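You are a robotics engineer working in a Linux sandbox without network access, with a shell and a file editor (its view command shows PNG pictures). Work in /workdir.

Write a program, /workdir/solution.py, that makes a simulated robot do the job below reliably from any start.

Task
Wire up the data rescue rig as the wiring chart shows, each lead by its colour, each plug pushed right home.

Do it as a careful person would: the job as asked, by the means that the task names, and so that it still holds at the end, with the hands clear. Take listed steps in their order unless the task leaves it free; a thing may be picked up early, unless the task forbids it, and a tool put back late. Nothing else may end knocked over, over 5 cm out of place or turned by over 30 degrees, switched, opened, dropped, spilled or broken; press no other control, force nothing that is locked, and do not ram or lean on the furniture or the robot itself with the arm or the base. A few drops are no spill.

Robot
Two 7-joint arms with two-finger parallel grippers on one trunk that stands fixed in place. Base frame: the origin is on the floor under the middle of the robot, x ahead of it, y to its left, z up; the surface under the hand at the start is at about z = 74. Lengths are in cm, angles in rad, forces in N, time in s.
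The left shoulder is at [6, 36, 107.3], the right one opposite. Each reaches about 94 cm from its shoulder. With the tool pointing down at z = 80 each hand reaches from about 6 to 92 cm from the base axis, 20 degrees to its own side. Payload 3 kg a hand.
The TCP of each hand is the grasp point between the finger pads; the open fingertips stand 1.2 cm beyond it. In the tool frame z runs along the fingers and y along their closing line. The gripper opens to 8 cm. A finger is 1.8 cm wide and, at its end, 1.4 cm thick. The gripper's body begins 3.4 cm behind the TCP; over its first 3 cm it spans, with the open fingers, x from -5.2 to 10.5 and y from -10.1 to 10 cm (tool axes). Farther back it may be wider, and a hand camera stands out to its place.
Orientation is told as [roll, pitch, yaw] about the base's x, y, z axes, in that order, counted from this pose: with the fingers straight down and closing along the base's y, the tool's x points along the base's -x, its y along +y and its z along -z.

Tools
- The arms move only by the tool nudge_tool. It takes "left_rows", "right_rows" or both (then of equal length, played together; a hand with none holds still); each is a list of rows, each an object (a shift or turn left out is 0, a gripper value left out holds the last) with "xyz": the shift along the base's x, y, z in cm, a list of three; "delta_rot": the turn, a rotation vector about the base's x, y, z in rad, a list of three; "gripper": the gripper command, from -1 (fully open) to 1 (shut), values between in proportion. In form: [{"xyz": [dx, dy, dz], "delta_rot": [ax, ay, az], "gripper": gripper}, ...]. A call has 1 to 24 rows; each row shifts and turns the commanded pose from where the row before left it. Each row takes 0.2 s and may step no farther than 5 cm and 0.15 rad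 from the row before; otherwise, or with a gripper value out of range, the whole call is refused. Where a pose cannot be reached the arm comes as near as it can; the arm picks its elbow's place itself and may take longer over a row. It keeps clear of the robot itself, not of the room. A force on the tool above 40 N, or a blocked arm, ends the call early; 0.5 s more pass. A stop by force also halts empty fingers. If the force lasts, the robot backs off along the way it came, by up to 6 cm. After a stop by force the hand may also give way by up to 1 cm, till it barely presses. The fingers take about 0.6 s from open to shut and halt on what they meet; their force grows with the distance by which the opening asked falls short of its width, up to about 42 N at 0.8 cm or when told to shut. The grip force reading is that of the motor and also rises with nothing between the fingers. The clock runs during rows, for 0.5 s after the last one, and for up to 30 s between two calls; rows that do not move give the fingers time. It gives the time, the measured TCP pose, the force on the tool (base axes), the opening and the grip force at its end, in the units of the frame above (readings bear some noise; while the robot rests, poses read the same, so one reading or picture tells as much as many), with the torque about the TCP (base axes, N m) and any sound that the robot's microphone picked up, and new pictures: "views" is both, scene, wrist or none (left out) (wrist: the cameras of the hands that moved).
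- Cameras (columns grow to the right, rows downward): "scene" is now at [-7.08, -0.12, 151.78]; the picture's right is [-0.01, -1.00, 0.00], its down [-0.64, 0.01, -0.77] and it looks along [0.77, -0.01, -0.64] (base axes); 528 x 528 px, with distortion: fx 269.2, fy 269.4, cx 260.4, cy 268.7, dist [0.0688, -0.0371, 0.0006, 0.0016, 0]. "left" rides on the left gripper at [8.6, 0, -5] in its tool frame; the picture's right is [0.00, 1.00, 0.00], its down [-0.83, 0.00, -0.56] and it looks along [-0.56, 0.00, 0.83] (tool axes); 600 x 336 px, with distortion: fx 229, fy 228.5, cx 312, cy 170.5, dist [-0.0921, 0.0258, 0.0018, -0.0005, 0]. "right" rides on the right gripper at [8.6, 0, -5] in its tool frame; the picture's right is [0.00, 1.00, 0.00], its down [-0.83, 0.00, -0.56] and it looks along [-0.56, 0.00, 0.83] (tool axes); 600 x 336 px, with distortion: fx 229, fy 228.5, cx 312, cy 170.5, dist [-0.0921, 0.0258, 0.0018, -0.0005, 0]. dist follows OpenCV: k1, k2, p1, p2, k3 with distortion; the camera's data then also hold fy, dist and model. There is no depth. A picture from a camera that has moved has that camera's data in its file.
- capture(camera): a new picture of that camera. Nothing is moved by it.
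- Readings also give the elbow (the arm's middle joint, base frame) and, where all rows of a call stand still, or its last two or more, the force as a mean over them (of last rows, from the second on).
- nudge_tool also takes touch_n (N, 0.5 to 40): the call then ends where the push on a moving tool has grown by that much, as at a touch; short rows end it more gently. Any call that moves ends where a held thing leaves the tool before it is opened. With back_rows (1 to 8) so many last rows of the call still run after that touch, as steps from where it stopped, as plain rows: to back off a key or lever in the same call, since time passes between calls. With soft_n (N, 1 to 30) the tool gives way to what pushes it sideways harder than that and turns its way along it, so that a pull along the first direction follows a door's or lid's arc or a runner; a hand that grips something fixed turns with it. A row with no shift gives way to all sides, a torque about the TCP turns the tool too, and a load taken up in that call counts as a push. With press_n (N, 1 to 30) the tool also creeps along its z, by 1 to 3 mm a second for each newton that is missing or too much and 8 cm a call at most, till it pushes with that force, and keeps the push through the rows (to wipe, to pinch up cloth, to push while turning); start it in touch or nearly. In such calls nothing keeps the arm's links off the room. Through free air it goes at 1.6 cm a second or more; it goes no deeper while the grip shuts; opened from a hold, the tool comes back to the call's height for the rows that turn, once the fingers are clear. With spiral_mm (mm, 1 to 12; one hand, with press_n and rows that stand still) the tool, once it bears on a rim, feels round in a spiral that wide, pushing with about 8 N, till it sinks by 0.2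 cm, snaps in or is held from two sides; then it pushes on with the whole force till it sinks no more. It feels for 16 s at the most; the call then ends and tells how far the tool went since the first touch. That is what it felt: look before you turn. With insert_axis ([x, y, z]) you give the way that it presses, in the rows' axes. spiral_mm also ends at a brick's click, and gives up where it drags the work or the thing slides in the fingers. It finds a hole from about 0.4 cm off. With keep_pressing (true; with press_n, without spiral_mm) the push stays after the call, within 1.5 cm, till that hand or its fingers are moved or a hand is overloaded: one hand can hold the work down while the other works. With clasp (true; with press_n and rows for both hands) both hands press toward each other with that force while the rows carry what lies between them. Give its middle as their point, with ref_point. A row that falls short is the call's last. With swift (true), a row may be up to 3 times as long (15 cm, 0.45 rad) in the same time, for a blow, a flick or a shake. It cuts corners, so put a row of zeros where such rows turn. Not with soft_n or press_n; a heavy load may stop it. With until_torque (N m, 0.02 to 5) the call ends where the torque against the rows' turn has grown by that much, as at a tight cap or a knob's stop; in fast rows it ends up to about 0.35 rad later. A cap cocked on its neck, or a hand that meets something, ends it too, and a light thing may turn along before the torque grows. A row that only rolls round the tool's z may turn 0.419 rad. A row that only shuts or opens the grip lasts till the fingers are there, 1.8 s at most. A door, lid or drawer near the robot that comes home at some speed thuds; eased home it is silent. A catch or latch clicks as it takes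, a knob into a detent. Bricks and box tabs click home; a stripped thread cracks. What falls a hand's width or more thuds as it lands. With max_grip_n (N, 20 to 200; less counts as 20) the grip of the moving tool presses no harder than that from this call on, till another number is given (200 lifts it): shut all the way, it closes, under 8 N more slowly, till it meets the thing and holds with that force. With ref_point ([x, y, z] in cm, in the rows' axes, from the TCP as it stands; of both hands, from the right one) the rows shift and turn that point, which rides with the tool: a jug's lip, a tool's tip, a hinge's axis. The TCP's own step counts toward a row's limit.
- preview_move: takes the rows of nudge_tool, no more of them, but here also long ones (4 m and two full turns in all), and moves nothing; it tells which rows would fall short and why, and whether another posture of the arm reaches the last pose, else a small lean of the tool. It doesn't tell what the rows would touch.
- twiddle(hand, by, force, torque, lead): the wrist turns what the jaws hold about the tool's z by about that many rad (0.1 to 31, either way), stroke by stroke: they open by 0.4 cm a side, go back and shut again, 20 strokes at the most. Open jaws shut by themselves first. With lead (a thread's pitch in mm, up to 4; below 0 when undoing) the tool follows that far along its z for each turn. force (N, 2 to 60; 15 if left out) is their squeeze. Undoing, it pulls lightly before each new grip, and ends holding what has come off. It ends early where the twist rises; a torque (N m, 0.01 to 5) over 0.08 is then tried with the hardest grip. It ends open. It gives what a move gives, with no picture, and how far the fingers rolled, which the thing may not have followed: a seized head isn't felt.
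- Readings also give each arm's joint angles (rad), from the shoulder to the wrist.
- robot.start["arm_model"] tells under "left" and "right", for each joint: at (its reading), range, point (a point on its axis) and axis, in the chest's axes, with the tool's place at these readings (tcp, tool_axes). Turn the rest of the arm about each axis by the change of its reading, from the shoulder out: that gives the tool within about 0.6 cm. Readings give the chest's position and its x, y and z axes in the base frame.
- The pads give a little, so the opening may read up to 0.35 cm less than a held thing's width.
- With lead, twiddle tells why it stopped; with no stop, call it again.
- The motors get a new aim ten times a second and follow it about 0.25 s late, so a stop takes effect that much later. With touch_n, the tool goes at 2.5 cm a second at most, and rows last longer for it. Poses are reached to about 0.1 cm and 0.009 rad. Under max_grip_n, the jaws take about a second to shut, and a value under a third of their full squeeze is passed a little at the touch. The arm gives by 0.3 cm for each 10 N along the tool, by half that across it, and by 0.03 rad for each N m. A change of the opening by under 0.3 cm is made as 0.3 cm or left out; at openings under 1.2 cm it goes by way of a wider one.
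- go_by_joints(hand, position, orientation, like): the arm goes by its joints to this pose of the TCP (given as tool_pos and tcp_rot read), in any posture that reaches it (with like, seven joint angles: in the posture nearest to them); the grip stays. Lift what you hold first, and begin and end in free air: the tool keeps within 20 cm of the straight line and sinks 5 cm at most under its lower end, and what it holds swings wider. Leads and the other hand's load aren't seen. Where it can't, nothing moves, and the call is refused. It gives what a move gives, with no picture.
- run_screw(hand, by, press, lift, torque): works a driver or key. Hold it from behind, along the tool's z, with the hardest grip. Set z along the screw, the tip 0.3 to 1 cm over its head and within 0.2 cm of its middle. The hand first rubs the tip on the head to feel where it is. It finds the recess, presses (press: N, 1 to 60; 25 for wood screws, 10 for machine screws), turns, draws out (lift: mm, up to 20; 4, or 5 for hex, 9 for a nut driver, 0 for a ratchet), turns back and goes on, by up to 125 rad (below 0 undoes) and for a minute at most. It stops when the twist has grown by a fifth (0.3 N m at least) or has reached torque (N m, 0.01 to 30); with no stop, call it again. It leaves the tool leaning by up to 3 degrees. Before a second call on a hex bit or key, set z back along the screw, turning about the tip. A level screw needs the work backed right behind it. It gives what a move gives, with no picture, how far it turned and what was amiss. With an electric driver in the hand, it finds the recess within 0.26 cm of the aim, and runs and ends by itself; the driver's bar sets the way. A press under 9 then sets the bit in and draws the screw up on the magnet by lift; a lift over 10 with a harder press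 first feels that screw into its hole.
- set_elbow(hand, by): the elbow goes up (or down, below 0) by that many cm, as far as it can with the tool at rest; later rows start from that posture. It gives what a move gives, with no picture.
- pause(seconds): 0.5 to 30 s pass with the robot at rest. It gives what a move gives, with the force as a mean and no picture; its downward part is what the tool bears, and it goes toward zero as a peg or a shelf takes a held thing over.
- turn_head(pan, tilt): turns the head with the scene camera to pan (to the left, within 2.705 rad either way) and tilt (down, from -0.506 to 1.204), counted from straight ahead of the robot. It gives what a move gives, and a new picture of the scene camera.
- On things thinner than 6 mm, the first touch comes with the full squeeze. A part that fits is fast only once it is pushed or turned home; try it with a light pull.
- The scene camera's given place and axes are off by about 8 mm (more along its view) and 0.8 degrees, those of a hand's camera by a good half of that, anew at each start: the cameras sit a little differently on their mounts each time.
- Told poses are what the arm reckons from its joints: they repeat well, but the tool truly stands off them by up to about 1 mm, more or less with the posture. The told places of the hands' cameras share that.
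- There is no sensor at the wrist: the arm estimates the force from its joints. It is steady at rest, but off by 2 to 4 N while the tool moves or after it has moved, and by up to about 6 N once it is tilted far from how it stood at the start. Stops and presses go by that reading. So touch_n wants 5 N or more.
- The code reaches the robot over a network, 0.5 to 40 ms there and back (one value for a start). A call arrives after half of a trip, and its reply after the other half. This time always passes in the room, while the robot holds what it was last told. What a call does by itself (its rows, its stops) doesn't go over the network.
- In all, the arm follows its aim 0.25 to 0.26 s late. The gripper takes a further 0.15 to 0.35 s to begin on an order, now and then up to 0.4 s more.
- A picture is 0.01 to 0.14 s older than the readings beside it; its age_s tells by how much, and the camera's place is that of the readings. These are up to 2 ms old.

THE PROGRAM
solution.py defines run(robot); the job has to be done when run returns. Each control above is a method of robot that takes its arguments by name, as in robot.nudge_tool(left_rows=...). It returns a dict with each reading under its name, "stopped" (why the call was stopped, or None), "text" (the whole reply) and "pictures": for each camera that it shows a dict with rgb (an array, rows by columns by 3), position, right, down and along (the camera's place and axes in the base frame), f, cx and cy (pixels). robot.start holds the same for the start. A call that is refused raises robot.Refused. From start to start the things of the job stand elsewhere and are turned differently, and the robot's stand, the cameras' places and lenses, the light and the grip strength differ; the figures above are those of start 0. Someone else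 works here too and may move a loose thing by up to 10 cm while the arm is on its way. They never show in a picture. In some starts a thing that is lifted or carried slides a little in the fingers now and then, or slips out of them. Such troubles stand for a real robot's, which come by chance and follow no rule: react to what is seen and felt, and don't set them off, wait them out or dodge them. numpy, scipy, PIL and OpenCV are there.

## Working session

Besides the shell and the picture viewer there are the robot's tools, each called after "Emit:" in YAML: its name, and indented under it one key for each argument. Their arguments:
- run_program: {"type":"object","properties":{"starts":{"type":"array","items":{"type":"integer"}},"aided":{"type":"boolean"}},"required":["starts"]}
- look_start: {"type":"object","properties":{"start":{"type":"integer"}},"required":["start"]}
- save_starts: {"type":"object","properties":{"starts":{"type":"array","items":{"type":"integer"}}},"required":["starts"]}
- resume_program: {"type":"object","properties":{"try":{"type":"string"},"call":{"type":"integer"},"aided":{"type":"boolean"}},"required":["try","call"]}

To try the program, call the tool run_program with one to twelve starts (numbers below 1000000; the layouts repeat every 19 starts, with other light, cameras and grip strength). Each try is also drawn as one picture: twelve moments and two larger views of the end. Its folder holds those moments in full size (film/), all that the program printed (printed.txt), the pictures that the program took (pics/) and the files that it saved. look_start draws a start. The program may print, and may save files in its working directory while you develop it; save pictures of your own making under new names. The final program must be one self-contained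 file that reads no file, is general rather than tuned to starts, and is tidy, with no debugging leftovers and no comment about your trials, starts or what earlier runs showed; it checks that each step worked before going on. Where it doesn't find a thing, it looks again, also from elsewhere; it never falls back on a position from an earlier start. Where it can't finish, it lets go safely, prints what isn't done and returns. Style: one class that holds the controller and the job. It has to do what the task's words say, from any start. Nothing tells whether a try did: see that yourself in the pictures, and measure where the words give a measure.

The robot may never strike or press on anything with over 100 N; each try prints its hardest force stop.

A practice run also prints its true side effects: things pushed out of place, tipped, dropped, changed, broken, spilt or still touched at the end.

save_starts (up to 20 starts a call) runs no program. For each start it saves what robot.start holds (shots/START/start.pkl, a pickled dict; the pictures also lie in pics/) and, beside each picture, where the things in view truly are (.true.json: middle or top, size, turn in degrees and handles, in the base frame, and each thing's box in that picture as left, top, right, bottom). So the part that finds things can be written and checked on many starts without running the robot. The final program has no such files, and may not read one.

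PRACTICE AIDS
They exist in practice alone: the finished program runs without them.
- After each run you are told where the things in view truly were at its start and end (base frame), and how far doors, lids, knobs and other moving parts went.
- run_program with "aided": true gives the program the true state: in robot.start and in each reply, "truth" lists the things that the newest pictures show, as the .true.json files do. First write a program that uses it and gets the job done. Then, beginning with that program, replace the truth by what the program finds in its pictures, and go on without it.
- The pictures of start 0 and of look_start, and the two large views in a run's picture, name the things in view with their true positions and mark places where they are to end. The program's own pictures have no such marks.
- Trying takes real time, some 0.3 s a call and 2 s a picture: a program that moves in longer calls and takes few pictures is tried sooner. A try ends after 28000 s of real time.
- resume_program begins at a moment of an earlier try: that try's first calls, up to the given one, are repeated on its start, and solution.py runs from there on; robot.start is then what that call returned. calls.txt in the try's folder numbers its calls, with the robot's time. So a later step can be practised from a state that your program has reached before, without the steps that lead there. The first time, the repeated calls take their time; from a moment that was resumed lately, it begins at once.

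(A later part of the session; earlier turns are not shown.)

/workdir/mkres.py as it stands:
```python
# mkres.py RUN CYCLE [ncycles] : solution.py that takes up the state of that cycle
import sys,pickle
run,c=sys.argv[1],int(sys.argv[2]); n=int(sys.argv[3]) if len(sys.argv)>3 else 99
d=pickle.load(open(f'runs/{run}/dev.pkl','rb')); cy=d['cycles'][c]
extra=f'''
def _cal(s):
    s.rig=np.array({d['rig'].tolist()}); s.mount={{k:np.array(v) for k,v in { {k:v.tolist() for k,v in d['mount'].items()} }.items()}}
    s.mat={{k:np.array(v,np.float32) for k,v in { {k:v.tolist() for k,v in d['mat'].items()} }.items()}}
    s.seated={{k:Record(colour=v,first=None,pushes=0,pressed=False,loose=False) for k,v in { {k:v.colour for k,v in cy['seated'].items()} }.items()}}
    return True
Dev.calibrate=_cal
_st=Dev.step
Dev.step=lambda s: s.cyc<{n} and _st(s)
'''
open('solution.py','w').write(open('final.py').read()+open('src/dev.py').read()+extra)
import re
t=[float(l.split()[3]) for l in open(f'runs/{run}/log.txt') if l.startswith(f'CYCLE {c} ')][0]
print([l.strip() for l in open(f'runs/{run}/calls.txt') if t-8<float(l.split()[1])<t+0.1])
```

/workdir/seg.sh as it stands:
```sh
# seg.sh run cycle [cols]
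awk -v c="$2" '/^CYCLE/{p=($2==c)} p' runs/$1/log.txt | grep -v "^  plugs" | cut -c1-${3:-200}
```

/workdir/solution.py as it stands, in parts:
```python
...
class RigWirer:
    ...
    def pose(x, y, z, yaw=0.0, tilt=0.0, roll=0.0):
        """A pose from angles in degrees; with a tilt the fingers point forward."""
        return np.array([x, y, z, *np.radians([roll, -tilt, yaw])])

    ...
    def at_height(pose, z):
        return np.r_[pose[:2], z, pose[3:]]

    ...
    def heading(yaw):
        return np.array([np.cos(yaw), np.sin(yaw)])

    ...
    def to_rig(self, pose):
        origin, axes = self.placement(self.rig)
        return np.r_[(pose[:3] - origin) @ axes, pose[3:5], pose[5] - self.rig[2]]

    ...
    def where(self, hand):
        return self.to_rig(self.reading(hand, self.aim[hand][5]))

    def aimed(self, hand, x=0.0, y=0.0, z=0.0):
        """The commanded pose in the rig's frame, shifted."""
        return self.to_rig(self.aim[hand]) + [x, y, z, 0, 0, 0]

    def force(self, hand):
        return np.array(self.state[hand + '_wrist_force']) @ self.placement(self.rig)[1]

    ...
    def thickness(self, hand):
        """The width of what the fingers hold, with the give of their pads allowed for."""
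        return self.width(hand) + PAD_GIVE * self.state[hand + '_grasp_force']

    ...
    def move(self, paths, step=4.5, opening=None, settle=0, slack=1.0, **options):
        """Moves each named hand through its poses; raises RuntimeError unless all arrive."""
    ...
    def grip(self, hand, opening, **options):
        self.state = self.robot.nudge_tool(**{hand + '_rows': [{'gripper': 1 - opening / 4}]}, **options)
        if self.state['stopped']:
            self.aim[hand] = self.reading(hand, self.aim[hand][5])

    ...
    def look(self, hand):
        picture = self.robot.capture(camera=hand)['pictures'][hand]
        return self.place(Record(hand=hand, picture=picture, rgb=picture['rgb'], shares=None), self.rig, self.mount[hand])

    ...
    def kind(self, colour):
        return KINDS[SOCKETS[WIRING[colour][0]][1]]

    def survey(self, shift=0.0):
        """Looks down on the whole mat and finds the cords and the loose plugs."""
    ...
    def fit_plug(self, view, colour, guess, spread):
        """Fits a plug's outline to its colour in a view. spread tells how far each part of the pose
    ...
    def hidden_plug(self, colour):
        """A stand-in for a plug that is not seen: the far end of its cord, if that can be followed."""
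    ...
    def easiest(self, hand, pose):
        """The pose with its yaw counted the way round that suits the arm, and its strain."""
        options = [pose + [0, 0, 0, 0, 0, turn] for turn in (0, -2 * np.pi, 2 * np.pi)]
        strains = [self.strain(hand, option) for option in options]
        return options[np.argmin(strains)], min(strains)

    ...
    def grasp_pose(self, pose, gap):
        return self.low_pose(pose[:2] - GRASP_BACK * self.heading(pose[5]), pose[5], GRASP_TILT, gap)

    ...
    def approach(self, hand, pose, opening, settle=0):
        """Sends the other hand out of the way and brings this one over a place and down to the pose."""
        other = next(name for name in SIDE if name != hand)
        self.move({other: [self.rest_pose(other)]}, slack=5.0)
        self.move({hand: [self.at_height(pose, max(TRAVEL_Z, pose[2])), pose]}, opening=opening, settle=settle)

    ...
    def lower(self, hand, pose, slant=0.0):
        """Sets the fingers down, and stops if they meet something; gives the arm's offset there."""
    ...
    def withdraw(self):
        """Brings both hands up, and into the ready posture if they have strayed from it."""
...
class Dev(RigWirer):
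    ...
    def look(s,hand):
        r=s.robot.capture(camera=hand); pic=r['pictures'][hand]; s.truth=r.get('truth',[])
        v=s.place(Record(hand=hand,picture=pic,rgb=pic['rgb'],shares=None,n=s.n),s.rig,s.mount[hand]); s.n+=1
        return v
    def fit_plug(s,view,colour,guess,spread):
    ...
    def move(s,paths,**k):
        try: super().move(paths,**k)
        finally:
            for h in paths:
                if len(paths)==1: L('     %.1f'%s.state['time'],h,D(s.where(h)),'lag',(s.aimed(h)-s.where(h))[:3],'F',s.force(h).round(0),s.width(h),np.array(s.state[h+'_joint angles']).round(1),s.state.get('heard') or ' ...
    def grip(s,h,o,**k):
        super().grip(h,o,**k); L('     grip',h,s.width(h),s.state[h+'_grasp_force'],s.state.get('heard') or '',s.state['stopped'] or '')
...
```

View /workdir/v/c77.png

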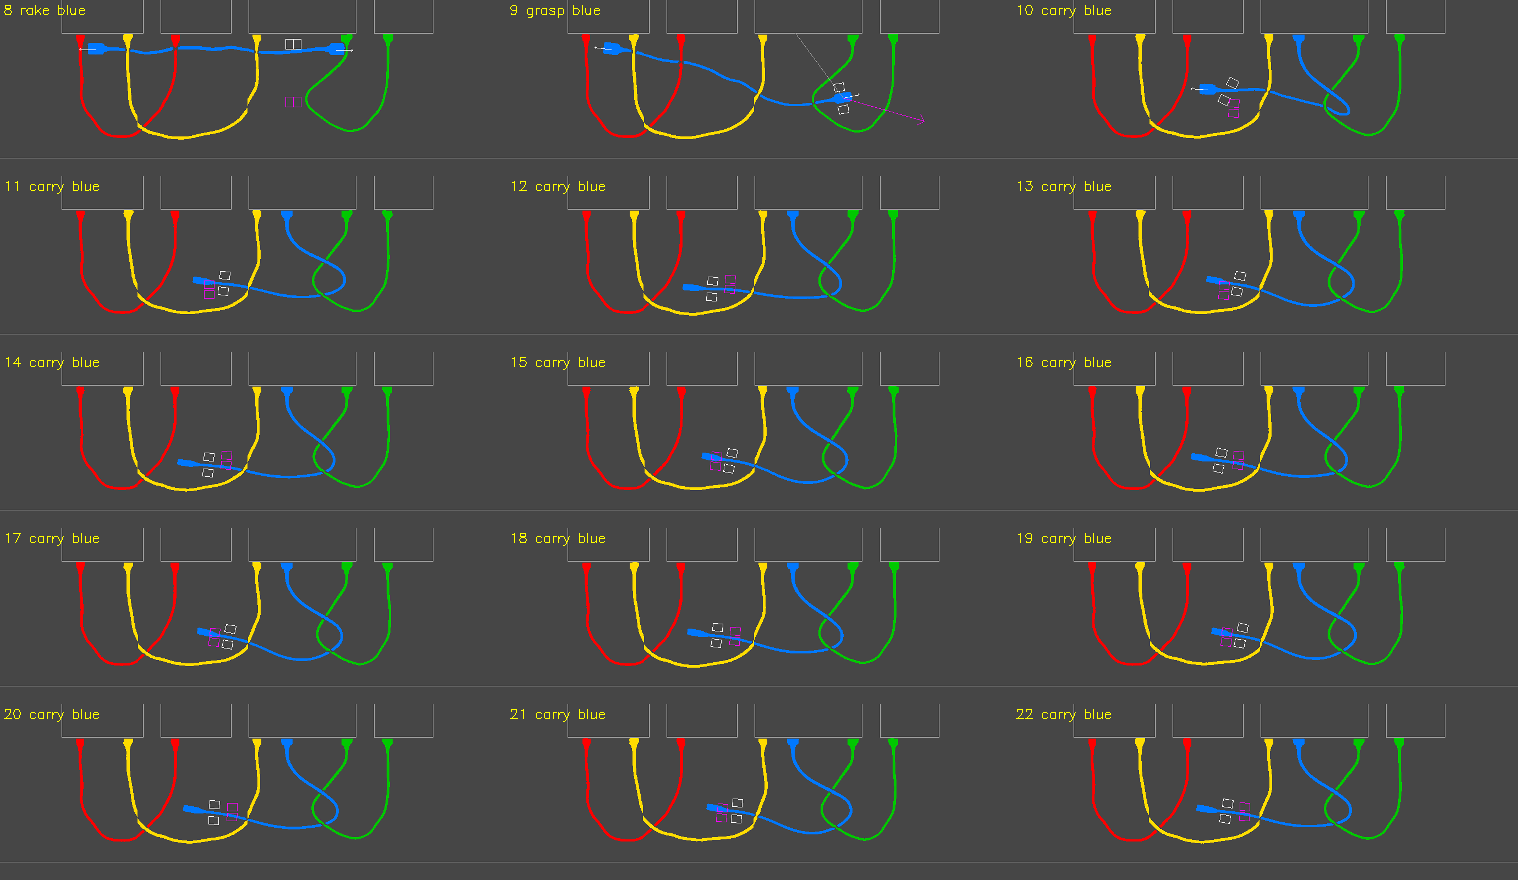

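View /workdir/v/c93.png

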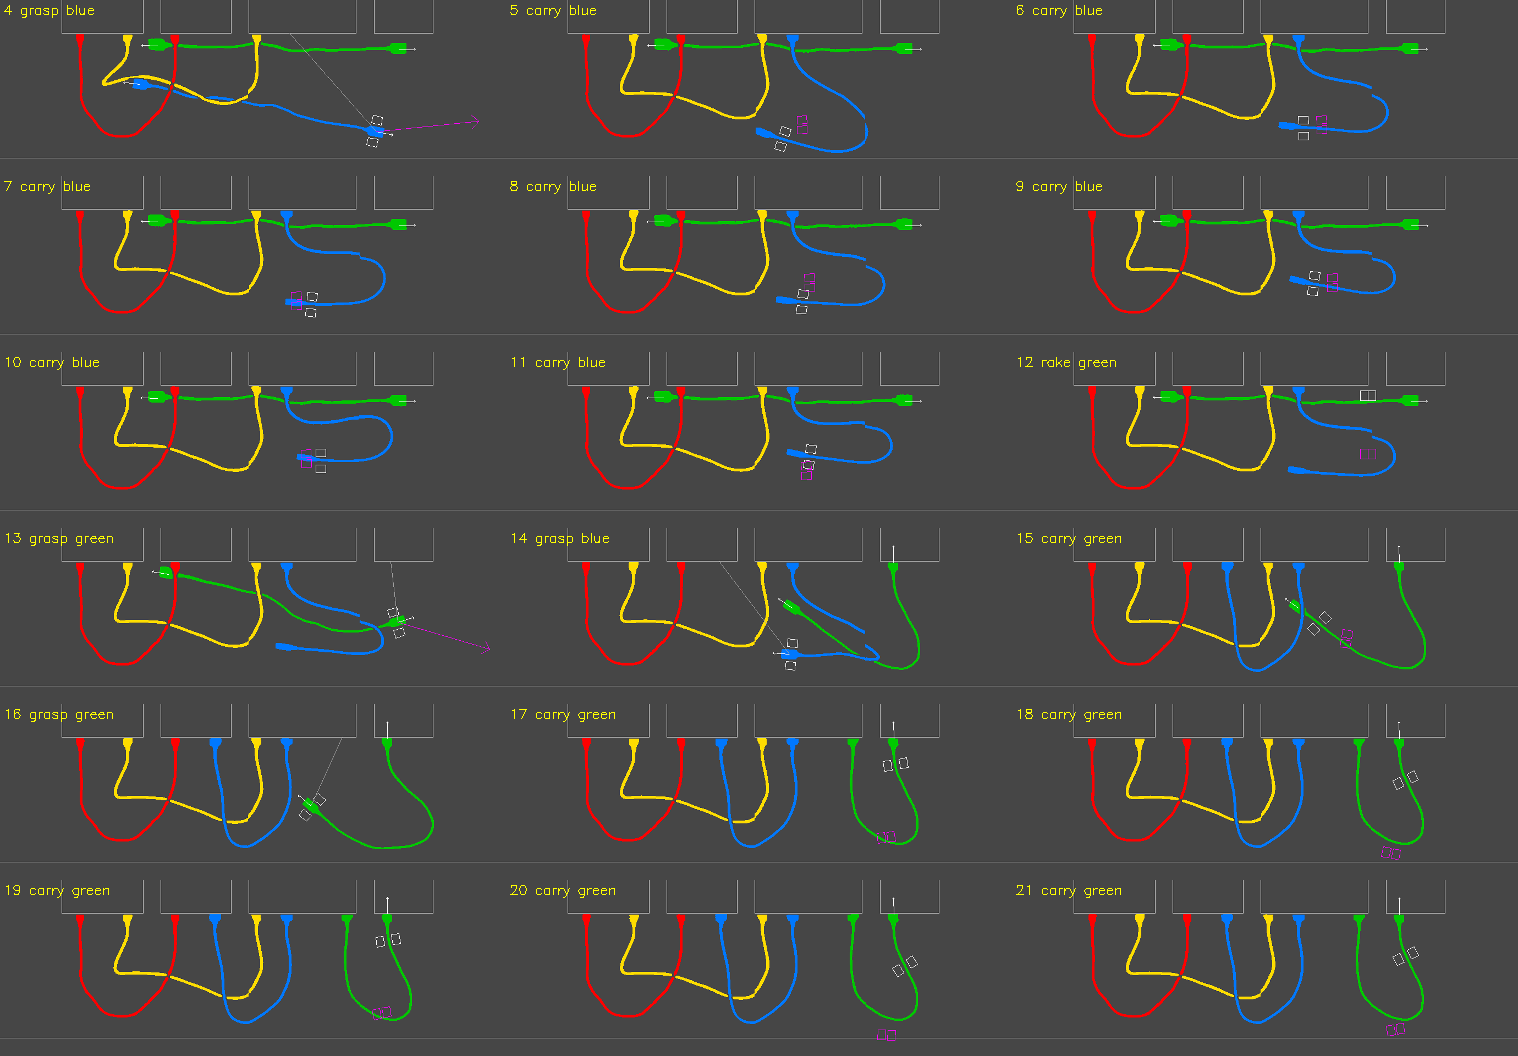

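```bash
cd /workdir && bash seg.sh 025_start93 13 230; bash seg.sh 025_start93 14 230 | head -3; grep -A1 -E "^CYCLE (14|17|28|29|30) " runs/025_start93/log.txt | cut -c1-250; bash seg.sh 025_start93 28 230;  bash seg.sh 025_start93 29 230; grep -A1 -E "^CYCLE (10|11|12|13|22|33|34) " runs/025_start77/log.txt | cut -c1-250
```

```text
CYCLE 13 t 471.6 pic 72 cpu 0.4 seats y-0.02/0.11 y-0.05/0.10 r0.02/0.15 r-0.11/0.18 b-0.12/0.27
  PLAN grasp green [-11.1  -27.39   0.65   0.     0.   -73.23] cost 0.2 {'socket': 'store LAN', 'hand': 'right', 'gap': 0.15, 'draw': array([-16.  , -44.  ,  18.56,   0.  ,  -6.  , -90.  ]), 'covered': np.False_}
     476.0 left [-26.06  56.99  30.32  -0.17  -0.17   0.03] lag [-0.48 -0.09 -0.32] F [1. 2. 0.] 8.01 [ 0.1 -0.6 -0.6  2.6 -0.4  1.1 -0.3]  
     479.3 right [-10.08 -30.73   9.     0.11  10.26 -73.25] lag [-0.01 -0.01  0.  ] F [-0.  3. -1.] 2.55 [-0.1  0.3  0.2  2.4  0.3  0.5  1.1]  
   fit pic 76 green guess [-11.1  -27.39   0.65   0.     0.   -73.23] -> [-11.1  -27.51   0.65   0.     0.   -74.22] 0.08
     480.9 right [-11.11 -27.15   9.03   0.23  -5.9  -74.16] lag [-0.09 -0.03 -0.03] F [ 0.  1. -0.] 2.55 [ 0.2  0.3 -0.   2.5 -0.2  0.4  1.7]  
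     482.1 right [-11.16 -27.17   4.06   0.    -5.79 -74.16] lag [-0.04 -0.01 -0.02] F [-1.  4. -1.] 2.55 [ 0.3  0.4 -0.1  2.5 -0.3  0.3  1.7]  
     484.6 right [-11.15 -27.2    1.49   0.    -5.9  -74.28] lag [-0.1   0.01 -0.07] F [ 1.  1. -1.] 2.55 [ 0.3  0.5 -0.1  2.4 -0.3  0.2  1.8]  
     grip right 1.4 42.4  
     499.3 right [-15.94 -43.99  18.64   0.11  -5.61 -90.15] lag [-0.06 -0.01 -0.08] F [-0.  2. -1.] 1.4 [ 0.  -0.1 -0.2  2.6 -0.2  0.6  1.6]  
     503.8 right [-10.89 -26.08  10.04  -0.11  -5.79   0.15] lag [-0.11  0.03 -0.04] F [ 1.  1. -1.] 1.4 [ 0.4  0.2 -0.2  2.5  0.1  0.3  0.2]  
     508.7 right [ -6.9  -26.12   4.04  -0.23  -5.79   0.15] lag [-0.11  0.07 -0.01] F [-1.  2. -2.] 1.4 [ 0.3  0.5 -0.1  2.4  0.1  0.2  0.1]  
   fit pic 77 green guess [ -6.59 -26.13   3.21  -0.23   0.11   0.13] -> [ -6.59 -26.06   3.21  -0.23   0.11   0.13] 0.08
   fit pic 77 green guess [ -6.59 -26.13   3.21  -0.23   0.11   0.13] -> [ -6.59 -26.06   3.12  -0.23  -7.46   0.13] 0.07
     510.0 right [ -4.34 -26.18   4.13   0.23   0.4    0.21] lag [-0.07  0.06 -0.06] F [ 0.  1. -2.] 1.4 [ 0.3  0.5 -0.1  2.2  0.1  0.4  0.1]  
     511.1 right [ -3.78 -26.11   4.09   0.23   0.4    0.15] lag [-0.11  0.06 -0.08] F [-1.  2. -2.] 1.4 [ 0.3  0.5 -0.1  2.2  0.1  0.4  0.1]  
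   start push [ -2.91 -26.12   4.07   0.    -0.     0.03]
     512.0 right [ -3.55 -26.13   4.05   0.23   0.4    0.15] lag [-0.09  0.07 -0.05] F [ 0.  1. -2.] 1.4 [ 0.3  0.5 -0.1  2.2  0.1  0.4  0.1]  
     513.0 right [ -3.34 -26.1    4.02   0.23   0.4    0.15] lag [-0.05  0.04 -0.02] F [-0. -0. -0.] 1.4 [ 0.3  0.5 -0.1  2.2  0.1  0.4  0.1]  
     513.9 right [ -3.04 -26.05   4.03   0.23   0.4    0.15] lag [-0.1  -0.01 -0.03] F [-0.  2. -3.] 1.4 [ 0.3  0.5 -0.1  2.2  0.1  0.4  0.1]  
     514.8 right [ -2.77 -26.08   4.01   0.23   0.4    0.21] lag [-0.12  0.02 -0.01] F [-0.  2. -3.] 1.4 [ 0.3  0.5 -0.1  2.2  0.1  0.4  0.1]  
     515.7 right [ -2.61 -26.09   4.     0.23   0.52   0.15] lag [-0.03  0.03  0.  ] F [-2.  2. -3.] 1.4 [ 0.3  0.5 -0.1  2.2  0.1  0.4  0.1]  
     516.6 right [ -2.45 -26.11   4.02   0.23   0.52   0.15] lag [ 0.06  0.05 -0.02] F [-8.  1. -2.] 1.4 [ 0.3  0.6 -0.1  2.2  0.1  0.5  0.1]  
     517.5 right [ -2.21 -26.11   4.04   0.29   0.57   0.15] lag [ 0.07  0.05 -0.04] F [-8.  0.  0.] 1.4 [ 0.3  0.6 -0.1  2.1  0.1  0.5  0.1]  
     518.5 right [ -2.2  -26.11   4.05   0.29   0.69   0.26] lag [ 0.31  0.05 -0.05] F [-14.  -0.   2.] 1.4 [ 0.3  0.6 -0.1  2.1  0.1  0.5  0.1]  
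     519.4 right [ -2.17 -26.12   4.04   0.29   0.92   0.26] lag [ 0.53  0.06 -0.04] F [-19.  -2.   3.] 1.4 [ 0.3  0.6 -0.1  2.1  0.1  0.5  0.1]  
     520.3 right [ -2.04 -26.11   4.06   0.29   1.2    0.32] lag [ 0.65  0.05 -0.06] F [-24.   1.   6.] 1.4 [ 0.3  0.6 -0.1  2.1  0.1  0.5  0.1]  
     521.2 right [ -2.   -26.12   4.06   0.29   1.32   0.32] lag [ 0.86  0.06 -0.06] F [-29.   0.   8.] 1.4 [ 0.3  0.6 -0.1  2.1  0.1  0.5  0.1]  
     522.1 right [ -1.82 -26.11   4.08   0.17   1.6    0.26] lag [ 0.86  0.05 -0.08] F [-30.  -0.   8.] 1.4 [ 0.3  0.6 -0.1  2.1  0.1  0.5  0.1]  
     523.4 right [ -1.77 -26.11   4.09  -0.11   1.38  -0.08] lag [0. 0. 0.] F [-1.  1.  0.] 1.4 [ 0.3  0.6 -0.1  2.1  0.1  0.5  0.1]  stopped in row 2 (right hand): the force on the tool passed its limit at 40 N (the readings are 
  TROUBLE stopped in row 2 (right hand): the force on the tool passed its limit at 40 N (the readings are from after the stop); the commanded pose is now the measured one
     524.4 right [ -1.77 -26.11   4.1    0.     1.49  -0.08] lag [0. 0. 0.] F [-0.  1. -1.] 1.4 [ 0.3  0.6 -0.1  2.1  0.1  0.5  0.1]  stopped in row 1 (right hand): the force on the tool changed by as much as was asked; the comman
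     525.3 right [ -1.77 -26.11   4.1    0.     1.49  -0.08] lag [0. 0. 0.] F [-1.  0. -0.] 1.4 [ 0.3  0.6 -0.1  2.1  0.1  0.5  0.1]  stopped in row 1 (right hand): the force on the tool changed by as much as was asked; the comman
     grip right 2.6 0.1  
     528.0 right [ -1.84 -26.13  15.96   0.     1.49  -0.08] lag [0.07 0.02 0.04] F [ 0.  2. -2.] 2.6 [ 0.3  0.3 -0.1  2.1  0.1  0.7  0.1]  
CYCLE 14 t 532.2 pic 78 cpu 0.0 seats y-0.02/0.11 y-0.04/0.11 r0.04/0.12 r-0.14/0.14 b-0.12/0.23
  PLAN grasp blue [-16.96  -6.56   0.5    0.     0.    85.33] cost 0.7 {'socket': 'dock DATA', 'hand': 'right', 'gap': 0.15, 'draw': None, 'covered': np.False_}
     536.3 left [-25.94  57.05  30.35  -0.4   -0.23  -0.02] lag [-0.6  -0.15 -0.35] F [-1.  1.  2.] 8.01 [ 0.1 -0.6 -0.7  2.6 -0.4  1.1 -0.2]  
CYCLE 14 t 532.2 pic 78 cpu 0.0 seats y-0.02/0.11 y-0.04/0.11 r0.04/0.12 r-0.14/0.14 b-0.12/0.23
  plugs [('b', -17.0, -6.6, 85.3, 0.11), ('g', -8.6, -7.0, 56.1, 0.09), ('g', -0.2, -25.5, 0.4, 0.17)]
--
CYCLE 17 t 651.0 pic 94 cpu 0.3 seats y-0.01/0.11 y-0.04/0.12 r0.02/0.15 r-0.11/0.15 b-0.10/0.23 b-0.13/0.17 g-0.09/0.08
  plugs [('g', -0.2, -25.5, 1.3, 0.17)]
--
CYCLE 28 t 872.8 pic 138 cpu 0.4 seats y-0.03/0.12 y-0.02/0.15 r0.00/0.15 r-0.09/0.15 b-0.09/0.22 b-0.14/0.17 g-0.09/0.09
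  plugs [('g', -0.1, -25.5, 1.6, 0.16)]
--
CYCLE 29 t 893.4 pic 142 cpu 0.4 seats y0.02/0.11 y-0.05/0.10 r0.01/0.13 r-0.13/0.13 b-0.07/0.24 b-0.17/0.14 g-0.05/0.09
  plugs [('g', -0.2, -25.5, 2.0, 0.17)]
--
CYCLE 30 t 920.6 pic 146 cpu 0.0 seats y-0.01/0.11 y-0.04/0.10 r0.03/0.14 r-0.12/0.16 b-0.10/0.23 b-0.14/0.15 g-0.07/0.09
  plugs [('g', -11.2, -24.1, -16.6, 0.1)]
CYCLE 28 t 872.8 pic 138 cpu 0.4 seats y-0.03/0.12 y-0.02/0.15 r0.00/0.15 r-0.09/0.15 b-0.09/0.22 b-0.14/0.17 g-0.09/0.09
  PLAN carry green [ -0.13 -25.49   0.65   0.     0.     1.55] cost 27.0 {'hand': 'right', 'pose': array([ -7.79, -26.48,   1.31,   0.  ,  -4.  ,  22.55]), 'opening': 1.5, 'width': 0.4, 'path': array([-20.15, -23.65,   1.61,   0. 
     877.2 left [-25.85  57.32  30.43  -0.17   0.    -0.19] lag [-0.69 -0.42 -0.43] F [ 0.  1. -0.] 8.01 [ 0.1 -0.6 -0.6  2.6 -0.4  1.1 -0.3]  
     879.1 right [ -8.12 -26.6    9.9   -0.29  -3.9   22.84] lag [0.33 0.13 0.1 ] F [ 0.  2. -1.] 1.46 [-0.1  0.3  0.3  2.4 -0.2  0.4 -0.1]  
     880.5 right [ -8.05 -26.65   3.78  -0.29  -3.9   22.72] lag [0.26 0.18 0.13] F [ 2.  1. -1.] 1.46 [-0.   0.5  0.2  2.4 -0.3  0.2 -0. ]  
     883.0 right [ -7.82 -26.49   1.34  -0.29  -3.9   22.72] lag [0.28 0.19 0.1 ] F [ 1.  1. -0.] 1.46 [-0.   0.5  0.1  2.4 -0.3  0.2  0. ]  
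     grip right 0.0 33.2  
     grip right 1.51 0.0  
  TROUBLE the green lead is not in the fingers
     886.7 right [ -7.89 -26.45  15.86  -0.23  -3.9   22.72] lag [0.35 0.15 0.14] F [ 0.  0. -1.] 1.51 [-0.2  0.1  0.3  2.4 -0.1  0.5 -0.2]  
  TROUBLE the left hand fell short
CYCLE 29 t 893.4 pic 142 cpu 0.4 seats y0.02/0.11 y-0.05/0.10 r0.01/0.13 r-0.13/0.13 b-0.07/0.24 b-0.17/0.14 g-0.05/0.09
  PLAN carry green [ -0.19 -25.54   0.65   0.     0.     1.98] cost 27.8 {'hand': 'right', 'pose': array([-17.28, -29.36,   1.31,   0.  ,  -4.  , -19.28]), 'opening': 1.5, 'width': 0.4, 'path': array([-20.75, -13.82,   1.61,   0. 
     898.1 left [-26.48  56.88  29.95  -0.17   0.11  -0.25] lag [-0.06  0.02  0.05] F [ 2. -0. -0.] 8.01 [ 0.1 -0.6 -0.6  2.6 -0.4  1.1 -0.3]  
     900.0 right [-17.3  -29.27  10.08  -0.11  -3.9  -19.27] lag [ 0.02 -0.09 -0.08] F [-2.  1. -1.] 1.46 [-0.2  0.1  0.3  2.7 -0.2  0.3  0.7]  
     901.3 right [-17.24 -29.32   3.89   0.    -3.9  -19.27] lag [-0.04 -0.04  0.02] F [ 2.  2. -1.] 1.46 [-0.   0.3  0.1  2.7 -0.5  0.1  0.9]  
     903.8 right [-17.22 -29.35   1.37   0.    -3.9  -19.27] lag [-0.09 -0.06 -0.04] F [-1.  2. -1.] 1.46 [ 0.1  0.4 -0.   2.6 -0.6  0.   1. ]  
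     grip right 0.22 43.0  
     913.5 right [-20.75 -13.72   1.59   0.29  -3.84 -61.96] lag [ 0.   -0.1   0.02] F [ 1.  2. -2.] 0.22 [ 0.6  0.4 -0.1  2.6 -0.2  0.2  1.8]  
     grip right 1.82 0.0  
     916.3 right [-20.74 -13.75  16.     0.29  -3.78 -61.96] lag [-0.01 -0.07  0.  ] F [ 1.  1. -2.] 1.82 [ 0.7 -0.  -0.1  2.6 -0.1  0.6  1.8]  
CYCLE 10 t 433.5 pic 64 cpu 0.4 seats g0.05/0.11 g0.01/0.08 y-0.08/0.10 y0.02/0.12 r-0.02/0.13 r-0.07/0.15 b-0.08/0.21
  plugs [('b', -10.3, 9.4, 86.5, 0.13)]
--
CYCLE 11 t 458.7 pic 68 cpu 0.4 seats g0.07/0.12 g0.01/0.08 y-0.09/0.10 y0.01/0.13 r0.01/0.14 r-0.06/0.14 b-0.08/0.22
  plugs []
--
CYCLE 12 t 483.6 pic 72 cpu 0.4 seats g0.02/0.11 g-0.04/0.08 y-0.06/0.10 y-0.05/0.13 r-0.01/0.13 r-0.12/0.16 b-0.13/0.21
  plugs []
--
CYCLE 13 t 508.0 pic 76 cpu 0.4 seats g0.03/0.11 g-0.03/0.08 y-0.05/0.10 y-0.04/0.14 r-0.01/0.13 r-0.07/0.15 b-0.10/0.24
  plugs []
--
CYCLE 22 t 757.8 pic 116 cpu 0.4 seats g0.03/0.12 g-0.01/0.08 y-0.07/0.11 y-0.02/0.13 r0.03/0.13 r-0.04/0.13 b-0.09/0.21
  plugs []
--
CYCLE 33 t 1032.8 pic 160 cpu 0.5 seats g0.07/0.12 g-0.02/0.08 y-0.09/0.10 y-0.03/0.14 r-0.01/0.14 r-0.03/0.13 b-0.11/0.22
  plugs []
--
CYCLE 34 t 1054.8 pic 164 cpu 0.0 seats g0.06/0.11 g-0.06/0.08 y-0.07/0.10 y-0.04/0.14 r0.01/0.14 r-0.06/0.14 b-0.13/0.21
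  plugs [('b', -12.8, 5.3, 85.9, 0.17)]
```

```bash
cd /workdir && for r in runs/01[3-6]_* runs/025_*; do echo -n "$(basename $r) "; tail -1 $r/printed.txt | sed 's/ p[-0-9.]*//g'; done | cut -c1-260
```

```text
013_start28  0:c-b 1:g-y. 2:g-y. 3:g-b. 4:c-b 5:c-b 6:g-b. 7:r-g 8:d-g. 9:g-g! 10:g-g. 11:r-r 12:d-r. 13:g-r.
013_start29  0:g-r. 1:g-y. 2:c-r 3:g-r. 4:d-g. 5:r-y 6:g-g. 7:d-b. 8:g-b. 9:g-y.
013_start30  0:g-r. 1:g-r. 2:g-y. 3:g-y. 4:r-b 5:d-b. 6:c-b 7:g-b. 8:r-g 9:c-g 10:d-g. 11:g-g! 12:g-g! 13:c-g 14:g-g.
013_start31  0:g-g. 1:r-g 2:g-g. 3:r-y 4:g-y. 5:r-b 6:d-b. 7:g-b. 8:g-y. 9:c-r 10:d-r. 11:g-r.
013_start32  0:r-g 1:g-g. 2:r-r 3:g-r. 4:r-g 5:c-g 6:c-r 7:c-r 8:g-g. 9:c-b 10:d-b. 11:g-r. 12:r-y 13:c-y 14:d-y. 15:g-b. 16:r-y 17:g-y.
013_start33  0:g-r. 1:g-r. 2:g-y. 3:g-y. 4:r-b 5:d-b. 6:c-b 7:g-b. 8:r-g 9:c-g 10:d-g. 11:g-g! 12:g-g.
013_start34  0:g-r. 1:g-r. 2:g-y. 3:r-y 4:c-y 5:r-g 6:g-g. 7:c-y 8:c-y 9:g-y. 10:d-bx. 11:g-b. 12:c-g 13:c-g 14:g-g.
013_start35  0:g-y. 1:r-y 2:g-y. 3:g-r. 4:r-g 5:d-g. 6:c-g 7:c-r 8:g-g. 9:r-b 10:c-b 11:d-b. 12:c-b 13:g-b. 14:c-r 15:g-r.
013_start36  0:g-y. 1:g-r. 2:g-r. 3:g-y. 4:d-b. 5:g-bx. 6:r-g 7:d-g. 8:g-g! 9:c-g 10:g-g.
013_start37  0:g-b. 1:r-b 2:g-b. 3:r-g 4:r-g 5:d-g. 6:c-g! 7:c-g 8:g-g. 9:r-y 10:c-y 11:d-y. 12:c-y 13:g-y! againx 14:g-y. 15:c-r! againx 16:c-r! 17:c-r 18:c-r 19:c-r 20:d-r. 21:c-r 22:c-r 23:g-r.
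014_start39  0:g-g. 1:r-g 2:g-g. 3:g-y. 4:g-y. 5:c-r 6:d-r. 7:g-r. 8:r-b 9:r-b 10:d-b. 11:g-b.
014_start40  0:g-r. 1:g-y. 2:g-y. 3:c-r 4:g-r. 5:r-b 6:d-b. 7:c-g 8:d-g. 9:c-g 10:c-b 11:g-g. 12:c-b! 13:c-b! 14:c-b! 15:c-b! 16:c-b! 17:c-b! 18:c-b! 19:c-b! 20:c-b! 21:c-b! 22:c-b! 23:c-b! 24:c-b! 25:c-b! 26:c-b! 27:c-b! 28:c-b! 29:c-b! 30:c-b! 31:c-b! 32:c-b
014_start44  0:g-r. 1:g-y. 2:g-r. 3:r-y 4:g-y. 5:d-b. 6:c-b 7:g-b. 8:r-g 9:d-g. 10:g-g! 11:c-g 12:g-g.
014_start46  0:g-y. 1:g-y. 2:d-r. 3:g-r. 4:r-b 5:r-b 6:g-b. 7:r-b 8:g-b. 9:r-g 10:d-g. 11:g-g! 12:g-g.
014_start47  0:c-b 1:g-rxx. 2:g-y. 3:g-y. 4:g-b. 5:g-b. 6:r-r 7:g-r. 8:r-g 9:d-g. 10:g-g! 11:g-g.
014_start53  0:g-r. 1:g-r. 2:g-y. 3:r-y 4:c-y 5:g-y. 6:d-b. 7:g-b. 8:r-g 9:c-g 10:d-g. 11:c-g 12:g-g.
014_start55  0:g-y. 1:g-r. 2:g-r. 3:g-y. 4:d-b. 5:g-bx. 6:r-g 7:d-g. 8:g-g! 9:c-g 10:g-g.
014_start56  0:g-b. 1:r-b 2:g-b. 3:r-g 4:r-g 5:d-g. 6:c-g 7:g-g. 8:c-r 9:g-r! 10:r-y 11:c-y 12:g-y. 13:c-y 14:c-y 15:g-y. 16:r-b 17:c-b 18:c-b 19:g-b. 20:d-r. 21:c-r 22:c-r 23:c-r 24:g-r.
015_start57  0:g-y. 1:g-y. 2:d-g. 3:c-g 4:g-g. 5:r-b 6:d-b. 7:g-b. 8:r-r 9:d-r. 10:g-r.
015_start58  0:g-g. 1:r-g 2:g-g. 3:g-y. 4:g-y. 5:c-r 6:d-r. 7:g-r. 8:r-b 9:r-b 10:d-b. 11:g-b.
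015_start59  0:g-r. 1:g-y. 2:g-y. 3:c-r 4:g-r. 5:r-b 6:d-b. 7:d-g. 8:g-g! 9:g-g! 10:c-b 11:g-b. 12:c-g 13:g-g.
015_start60  0:d-b. 1:g-y. 2:g-y. 3:r-g 4:g-b. 5:d-g. 6:g-g! 7:g-g! 8:r-r 9:d-r. 10:c-r 11:g-r. 12:c-g 13:g-g.
015_start61  0:g-r. 1:d-y. 2:c-r 3:g-y. 4:g-r. 5:B-b 6:g-b. 7:r-g 8:d-g. 9:g-g! 10:r-b 11:g-b. 12:g-g.
015_start62  0:g-gxxxx! 1:g-r. 2:g-y. 3:c-r 4:g-r. 5:r-y 6:g-y. 7:c-b 8:d-b. 9:g-bxxxx! 10:d-g. 11:c-g 12:g-g. 13:c-b 14:g-b.
015_start63  0:g-r. 1:g-y. 2:g-r. 3:r-y 4:g-y. 5:d-b. 6:c-b 7:g-b. 8:r-g 9:d-g. 10:g-g! 11:c-g 12:g-g.
015_start64  0:g-r. 1:g-y. 2:g-r. 3:r-y 4:g-y. 5:g-b. 6:c-b 7:g-b. 8:c-g 9:d-g. 10:g-g! 11:g-g.
015_start65  0:g-y. 1:g-y. 2:d-r. 3:g-r. 4:r-b 5:c-b! 6:r-b 7:d-b. 8:g-b. 9:c-g 10:d-g. 11:g-g! 12:g-g.
015_start75  0:g-b. 1:r-b 2:g-b. 3:r-g 4:r-g 5:d-g. 6:c-g 7:g-g. 8:r-y! 9:r-y 10:c-y 11:d-y. 12:r-r 13:c-r 14:d-r. 15:c-r 16:g-r. 17:c-y 18:c-y 19:c-y 20:c-y 21:c-y 22:c-y 23:c-y 24:c-y! 25:c-y 26:c-y 27:c-y 28:c-y 29:c-y 30:c-y 31:r-y 32:c-y 33:c-y 34:r-y 35:
016_start66  0:c-b 1:g-r. 2:g-y. 3:g-b. 4:g-y. 5:r-r 6:c-r 7:g-r. 8:r-b 9:c-b 10:g-b! 11:g-b! 12:r-g 13:d-g. 14:g-b! 15:c-g 16:g-g. 17:g-b! 18:g-b! 19:g-b! 20:c-b! 21:B-b 22:g-b! 23:B-b 24:g-b! 25:B-b 26:c-b! 27:B-b 28:g-b! 29:B-b 30:B-b 31:g-b! 32:g-b! 33:B-b
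016_start67  0:g-r. 1:d-y. 2:c-r 3:g-r. 4:d-g. 5:c-y 6:g-g. 7:g-y. 8:r-b 9:c-b 10:d-b. 11:g-b.
016_start68  0:g-r. 1:g-r. 2:d-y. 3:g-yx. 4:r-b 5:d-b. 6:c-b 7:g-b. 8:B-g 9:d-g! 10:d-g. 11:g-g! 12:g-g.
016_start69  0:d-g. 1:r-g 2:g-g. 3:r-y 4:g-y. 5:r-b 6:g-y. 7:d-b. 8:g-b. 9:c-r 10:d-r. 11:g-r.
016_start70  0:r-g 1:g-g. 2:r-r 3:g-r. 4:r-g 5:c-g! 6:c-g! 7:g-r. 8:g-b! 9:c-g 10:g-g. 11:r-y 12:d-y. 13:r-y 14:g-y. 15:B-b 16:d-b. 17:c-b 18:g-b.!
016_start71  0:g-r. 1:g-r. 2:g-y. 3:g-y. 4:r-b 5:d-b. 6:c-b 7:g-b. 8:r-g 9:c-g 10:d-g. 11:g-g! 12:g-g.
016_start72  0:g-r. 1:g-r. 2:g-y. 3:r-y 4:c-y 5:g-y. 6:d-b. 7:g-b. 8:r-g 9:c-g 10:d-g. 11:g-g! 12:g-g.
016_start73  0:g-y. 1:r-y 2:g-y. 3:d-r. 4:g-r. 5:B-g 6:d-g. 7:c-g 8:r-b 9:d-b. 10:g-g. 11:c-b 12:g-b.
016_start74  0:g-y. 1:g-y! 2:g-r. 3:g-r. 4:g-y! 5:B-y 6:g-y. 7:d-b. 8:g-bxx. 9:r-g 10:d-g. 11:g-g! A-0.02 A0.00 12:g-g.
016_start94  0:g-b. 1:r-b 2:g-b. 3:r-g 4:r-g 5:d-g. 6:c-g! 7:c-g 8:g-g. 9:r-y 10:c-y 11:d-y. 12:r-y 13:B-r 14:d-r. 15:c-y 16:g-y. 17:g-r.
025_start113  0:g-b. 1:r-b 2:g-b. 3:r-g! 4:r-g 5:d-g. 6:c-g! 7:r-y 8:d-r. 9:g-r. 10:c-y 11:d-y. 12:c-y 13:g-y! 14:g-y! 15:c-g 16:g-g. 17:g-y.
025_start76  0:g-y. 1:g-y. 2:d-g. 3:c-g 4:g-g. 5:r-b 6:d-b. 7:g-b. 8:r-r 9:d-r. 10:g-r.
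025_start77  0:g-g. 1:r-g 2:g-g. 3:g-y. 4:g-y. 5:c-r 6:d-r. 7:g-r. 8:r-b 9:d-b. 10:c-b 11:c-b 12:c-b 13:c-b 14:c-b 15:c-b 16:c-b 17:c-b 18:c-b 19:c-b A-0.02 20:c-b 21:c-b 22:c-b 23:c-b 24:c-b 25:c-b 26:c-b 27:c-b 28:c-b 29:c-b 30:c-b 31:c-b 32:c-b 33:r-b 34:g-
025_start78  0:g-r. 1:g-y. 2:g-y. 3:c-r 4:g-r. 5:r-b 6:d-bx! 7:c-g 8:d-g. 9:c-g 10:g-g. 11:g-b! 12:g-b. 13:c-b! 14:c-b! 15:c-b! 16:r-b! 17:r-b 18:g-b.
025_start79  0:d-b. 1:g-y. 2:g-y. 3:r-g 4:d-g. 5:c-g 6:g-g. 7:g-b. 8:r-r 9:d-r. 10:c-r 11:c-r 12:g-r.
025_start80  0:g-r. 1:d-y. 2:c-r 3:g-y. 4:g-r. 5:B-b 6:g-b. 7:c-g 8:d-g. 9:g-g! 10:r-b 11:c-b 12:g-b! 13:g-b! 14:g-g. 15:c-b 16:g-b! 17:g-b! 18:c-b 19:g-b! 20:g-b! 21:B-b 22:c-b 23:B-b 24:c-b 25:c-b 26:c-b 27:c-b 28:B-b 29:c-b 30:c-b 31:g-b! 32:g-b! 33:g-b! 34
025_start81  0:g-g. 1:r-g 2:g-g. 3:d-b. 4:g-y. 5:d-r. 6:g-r. 7:c-y 8:g-y. 9:g-b.
025_start85  0:c-b 1:g-r. 2:g-y. 3:g-r. 4:g-y. 5:g-b. 6:c-b 7:g-b. 8:r-g 9:d-g. 10:g-g! 11:g-g! 12:c-g 13:g-g.
025_start89  0:r-g 1:g-g. 2:r-r 3:g-r. 4:r-g 5:c-g! 6:c-g! 7:g-r. 8:g-b. 9:g-b. 10:r-y 11:r-y 12:d-y. 13:r-y 14:g-y. 15:g-g.
025_start93  0:g-y. 1:g-y. 2:g-r. 3:g-r. 4:d-b. 5:c-b 6:c-b 7:c-b 8:c-b 9:c-b 10:c-b 11:c-b 12:r-g 13:d-g! 14:g-b. 15:c-g 16:g-g. 17:c-g!! 18:c-g! 19:c-g! 20:c-g! 21:c-g! 22:c-g! 23:c-g! 24:c-g! 25:c-g! 26:c-g! 27:c-g! 28:c-g!! 29:c-g 30:g-g.
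```

```bash
cd /workdir && cat > x1.py <<'EOF'

def tr(s,hand,colour,near,tag):
    v=s.look(hand)
    for t in s.truth:
        if t['name']==colour+' plug':
            q=s.to_rig(np.r_[t['centre'],0,0,0])
            if np.linalg.norm(q[:2]-near[:2])<5: print(tag,q[:3].round(2),{k:t[k] for k in t if k not in('name','box','centre')})
    return v
def exp(s):
    s.withdraw(); s.survey()
    plug=[p for p in s.plugs if p.colour=='blue'][0]; hand='left'; kind=s.kind('blue')
    def hov(tag):
        yaw=s.easiest(hand,plug.pose)[0][5]
        hover=s.pose(*(plug.pose[:2]+3.5*s.heading(yaw)),9.0,np.degrees(yaw),-10)
        s.move({hand:[s.at_height(s.aimed(hand),9.0),hover]},opening=2.7,settle=2)
        v=tr(s,hand,'blue',plug.pose,tag)
        plug.pose,m=s.fit_plug(v,'blue',plug.pose,(0.5,0.5,0,0,0,0.3))
        s.move({hand:[s.at_height(s.grasp_pose(plug.pose,0.15),9.0)]})
    s.approach(hand,s.at_height(s.grasp_pose(plug.pose,0.15),12.0),2.7)
    hov('first')
    off=s.lower(hand,s.grasp_pose(plug.pose,0.7))
    s.grip(hand,0.0); print('held',s.thickness(hand),s.where(hand)[2])
    g=s.grasp_pose(plug.pose,0.7)+off
    for k in range(1,12):
        s.move({hand:[g-[0,0,0.15*k,0,0,0]]},settle=1,slack=2.0)
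        print(k,s.where(hand)[2].round(2),s.force(hand).round(0),round(s.thickness(hand),2))
        if s.force(hand)[2]>30: break
    s.move({hand:[s.at_height(s.aimed(hand),s.where(hand)[2]+0.1)]},settle=1,slack=2.0)
    s.grip(hand,2.7)
    hov('after press')
    s.robot.pause(seconds=10)
    hov('later')
    return False
Dev.step=exp
EOF
python3 mkres.py 025_start80 12 && cat x1.py >> solution.py
```

```text
['289 479.6 s nudge_tool', '290 480.5 s nudge_tool', '291 482.2 s nudge_tool', '292 485.4 s nudge_tool', '293 485.4 s capture', '294 485.4 s capture', '295 487.1 s nudge_tool', '296 487.1 s capture', '297 487.1 s capture']
```

Emit:
resume_program:
  try: "025_start80"
  call: 297
  aided: true

```text
start 80: the program ran to its end; ended at 539 s after 36 calls; force stops 0; side effects: none; picture: runs/026_start80/film.png
truly, at the start (base frame, cm): red lead middle [49.8, 4.1, 74.4]; red plug middle [55.5, 25.3, 74.6], turned -15.0 degrees; red plug middle [43.4, -16.8, 74.6], turned 163.0 degrees; yellow lead middle [50.3, 7.0, 74.3]; yellow plug middle [49.4, 32.5, 74.6], turned 2.0 degrees; yellow plug middle [51.4, -18.5, 74.6], turned -178.0 degrees; blue lead middle [60.8, -10.3, 74.2]; blue plug middle [60.6, 11.7, 74.5], turned 1.0 degrees; blue plug middle [61.1, -32.3, 74.5], turned -179.0 degrees; green lead middle [54.1, -7.0, 74.3]; green plug middle [55.2, 15.2, 74.6], turned -3.0 degrees; green plug middle [53.1, -29.2, 74.6], turned 177.0 degrees; screen cleaner middle [53.3, 54.7, 79.6], turned -90.0 degrees; cleaning pen middle [59.9, 54.7, 80.3], turned -90.0 degrees; lithium cell middle [66.9, -49.7, 75.3], turned -90.0 degrees; lithium cell middle [61.7, -49.7, 75.3], turned 90.0 degrees
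truly, at the end (base frame, cm): red lead middle [54.5, 22.5, 75.8]; red plug middle [62.2, 35.3, 77.2], turned 90.0 degrees; red plug middle [62.2, 17.7, 77.2], turned -90.0 degrees; yellow lead middle [50.5, 13.8, 75.2]; yellow plug middle [62.2, 27.7, 77.2], turned -90.0 degrees; yellow plug middle [62.2, 2.2, 77.2], turned -90.0 degrees; blue lead middle [49.3, -1.9, 75.0]; blue plug middle [54.1, 9.5, 74.9], turned -53.0 degrees; blue plug middle [62.2, -2.6, 77.2], turned -90.0 degrees; green lead middle [47.8, -23.1, 74.9]; green plug middle [46.2, -8.6, 74.6], turned -19.0 degrees; green plug middle [62.4, -21.1, 77.2], turned -90.0 degrees; soft brush middle [50.0, 61.3, 79.9], turned -90.0 degrees; screen cleaner middle [53.3, 54.7, 79.6], turned -90.0 degrees; swab tube middle [56.6, 61.3, 79.7], turned -90.0 degrees; cleaning pen middle [59.9, 54.7, 80.3], turned -90.0 degrees
first [-10.05   4.47   0.9 ] {'size': [1.7, 1.0, 4.6], 'yaw': -51.0, 'tilt': 90, 'foot_top_z': [74.0, 75.8]}
held 1.8935 2.019999999999996
1 2.01 [1. 0. 2.] 1.89
2 2.0 [-1.  1.  7.] 1.89
3 2.0 [-1.  2.  9.] 1.89
4 1.98 [ 0.  0. 10.] 1.89
5 1.97 [-1.  1. 15.] 1.89
6 2.0 [-2.  2. 18.] 1.86
7 2.0 [-3.  3. 21.] 1.83
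8 1.99 [-2.  3. 26.] 1.83
9 2.0 [-2.  2. 27.] 1.83
10 1.45 [-1.  2. 18.] 1.02
11 1.44 [-3.  3. 23.] 0.99
after press [-9.45  4.57  0.9 ] {'size': [1.7, 1.0, 4.6], 'yaw': -53.0, 'tilt': 90, 'foot_top_z': [74.0, 75.8]}
later [-9.45  4.57  0.9 ] {'size': [1.7, 1.0, 4.6], 'yaw': -53.0, 'tilt': 90, 'foot_top_z': [74.0, 75.8]}
Not done: blue into dock DATA, green into cloner LAN
```

```bash
cd /workdir && cat > x1.py <<'EOF'

def tr(s,hand,colour,near,tag):
    v=s.look(hand)
    for t in s.truth:
        if t['name']==colour+' plug':
            q=s.to_rig(np.r_[t['centre'],0,0,0])
            if np.linalg.norm(q[:2]-near[:2])<7: print(tag,q[:3].round(2),{k:t[k] for k in t if k not in('name','box','centre','size')})
    return v
def exp(s):
    hand='left'; kind=s.kind('blue'); last=None
    for roll in (40,-40,-40,40,None):
        s.withdraw(); s.survey()
        for t in s.truth: pass
        ps=[p for p in s.plugs if p.colour=='blue']
        plug=ps[0] if ps else s.hidden_plug('blue')
        s.approach(hand,s.at_height(s.grasp_pose(plug.pose,0.15),12.0),2.7)
        yaw=s.easiest(hand,plug.pose)[0][5]
        hover=s.pose(*(plug.pose[:2]+3.5*s.heading(yaw)),9.0,np.degrees(yaw),-10)
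        s.move({hand:[hover]},opening=2.7,settle=2)
        v=tr(s,hand,'blue',plug.pose,f'found {len(ps)} before {roll}')
        if roll is None: break
        plug.pose,m=s.fit_plug(v,'blue',plug.pose,(0.5,0.5,0,0,0,0.3))
        s.move({hand:[s.at_height(s.grasp_pose(plug.pose,0.15),9.0)]})
        s.lower(hand,s.grasp_pose(plug.pose,0.15))
        s.grip(hand,0.0); print('held',s.thickness(hand))
        s.move({hand:[s.aimed(hand,z=4.0),s.pose(-13.5,3,5.5,30,6),s.pose(-13.5,3,5.5,30,6,roll)]},step=1.5)
        s.grip(hand,3.5)
        s.move({hand:[s.aimed(hand,z=4.0),s.pose(-13.5,3,12,30,6)]},step=1.5)
    return False
Dev.step=exp
EOF
python3 mkres.py 025_start80 12 >/dev/null && cat x1.py >> solution.py
```

```text
(no output)
```

Emit:
resume_program:
  try: "025_start80"
  call: 297
  aided: true

```text
start 80: the program ran to its end; ended at 628 s after 88 calls; force stops 0; side effects: none; picture: runs/027_start80/film.png
truly, at the start (base frame, cm): red lead middle [49.8, 4.1, 74.4]; red plug middle [55.5, 25.3, 74.6], turned -15.0 degrees; red plug middle [43.4, -16.8, 74.6], turned 163.0 degrees; yellow lead middle [50.3, 7.0, 74.3]; yellow plug middle [49.4, 32.5, 74.6], turned 2.0 degrees; yellow plug middle [51.4, -18.5, 74.6], turned -178.0 degrees; blue lead middle [60.8, -10.3, 74.2]; blue plug middle [60.6, 11.7, 74.5], turned 1.0 degrees; blue plug middle [61.1, -32.3, 74.5], turned -179.0 degrees; green lead middle [54.1, -7.0, 74.3]; green plug middle [55.2, 15.2, 74.6], turned -3.0 degrees; green plug middle [53.1, -29.2, 74.6], turned 177.0 degrees; screen cleaner middle [53.3, 54.7, 79.6], turned -90.0 degrees; cleaning pen middle [59.9, 54.7, 80.3], turned -90.0 degrees; lithium cell middle [66.9, -49.7, 75.3], turned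 -90.0 degrees; lithium cell middle [61.7, -49.7, 75.3], turned 90.0 degrees
truly, at the end (base frame, cm): red lead middle [54.5, 22.5, 75.8]; red plug middle [62.2, 35.3, 77.2], turned 90.0 degrees; red plug middle [62.2, 17.7, 77.2], turned -90.0 degrees; yellow lead middle [50.4, 14.1, 75.3]; yellow plug middle [62.2, 27.7, 77.2], turned -90.0 degrees; yellow plug middle [62.2, 2.2, 77.2], turned -90.0 degrees; blue lead middle [48.1, -2.0, 75.0]; blue plug middle [51.2, 10.1, 74.7], turned -53.0 degrees; blue plug middle [62.2, -2.6, 77.2], turned -90.0 degrees; green lead middle [47.5, -23.1, 74.9]; green plug middle [45.1, -8.8, 74.6], turned -22.0 degrees; green plug middle [62.4, -21.1, 77.2], turned -90.0 degrees; soft brush middle [50.0, 61.3, 79.9], turned -90.0 degrees; screen cleaner middle [53.3, 54.7, 79.6], turned -90.0 degrees; swab tube middle [56.6, 61.3, 79.7], turned -90.0 degrees; cleaning pen middle [59.9, 54.7, 80.3], turned -90.0 degrees
found 1 before 40 [-10.05   4.47   0.9 ] {'yaw': -51.0, 'tilt': 90, 'foot_top_z': [74.0, 75.8]}
held 1.8920000000000001
found 1 before -40 [-12.55   5.06   0.7 ] {'yaw': -52.0, 'tilt': 90, 'foot_top_z': [74.0, 75.4]}
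held 1.7129999999999999
found 1 before -40 [-11.85   4.76   0.7 ] {'yaw': -51.0, 'tilt': 90, 'foot_top_z': [74.0, 75.5]}
held 1.712
found 1 before 40 [-11.85   3.56   0.7 ] {'yaw': -61.0, 'tilt': 90, 'foot_top_z': [74.0, 75.5]}
held 1.6835
found 1 before None [-12.35   5.16   0.7 ] {'yaw': -53.0, 'tilt': 90, 'foot_top_z': [74.0, 75.4]}
Not done: blue into dock DATA, green into cloner LAN
```

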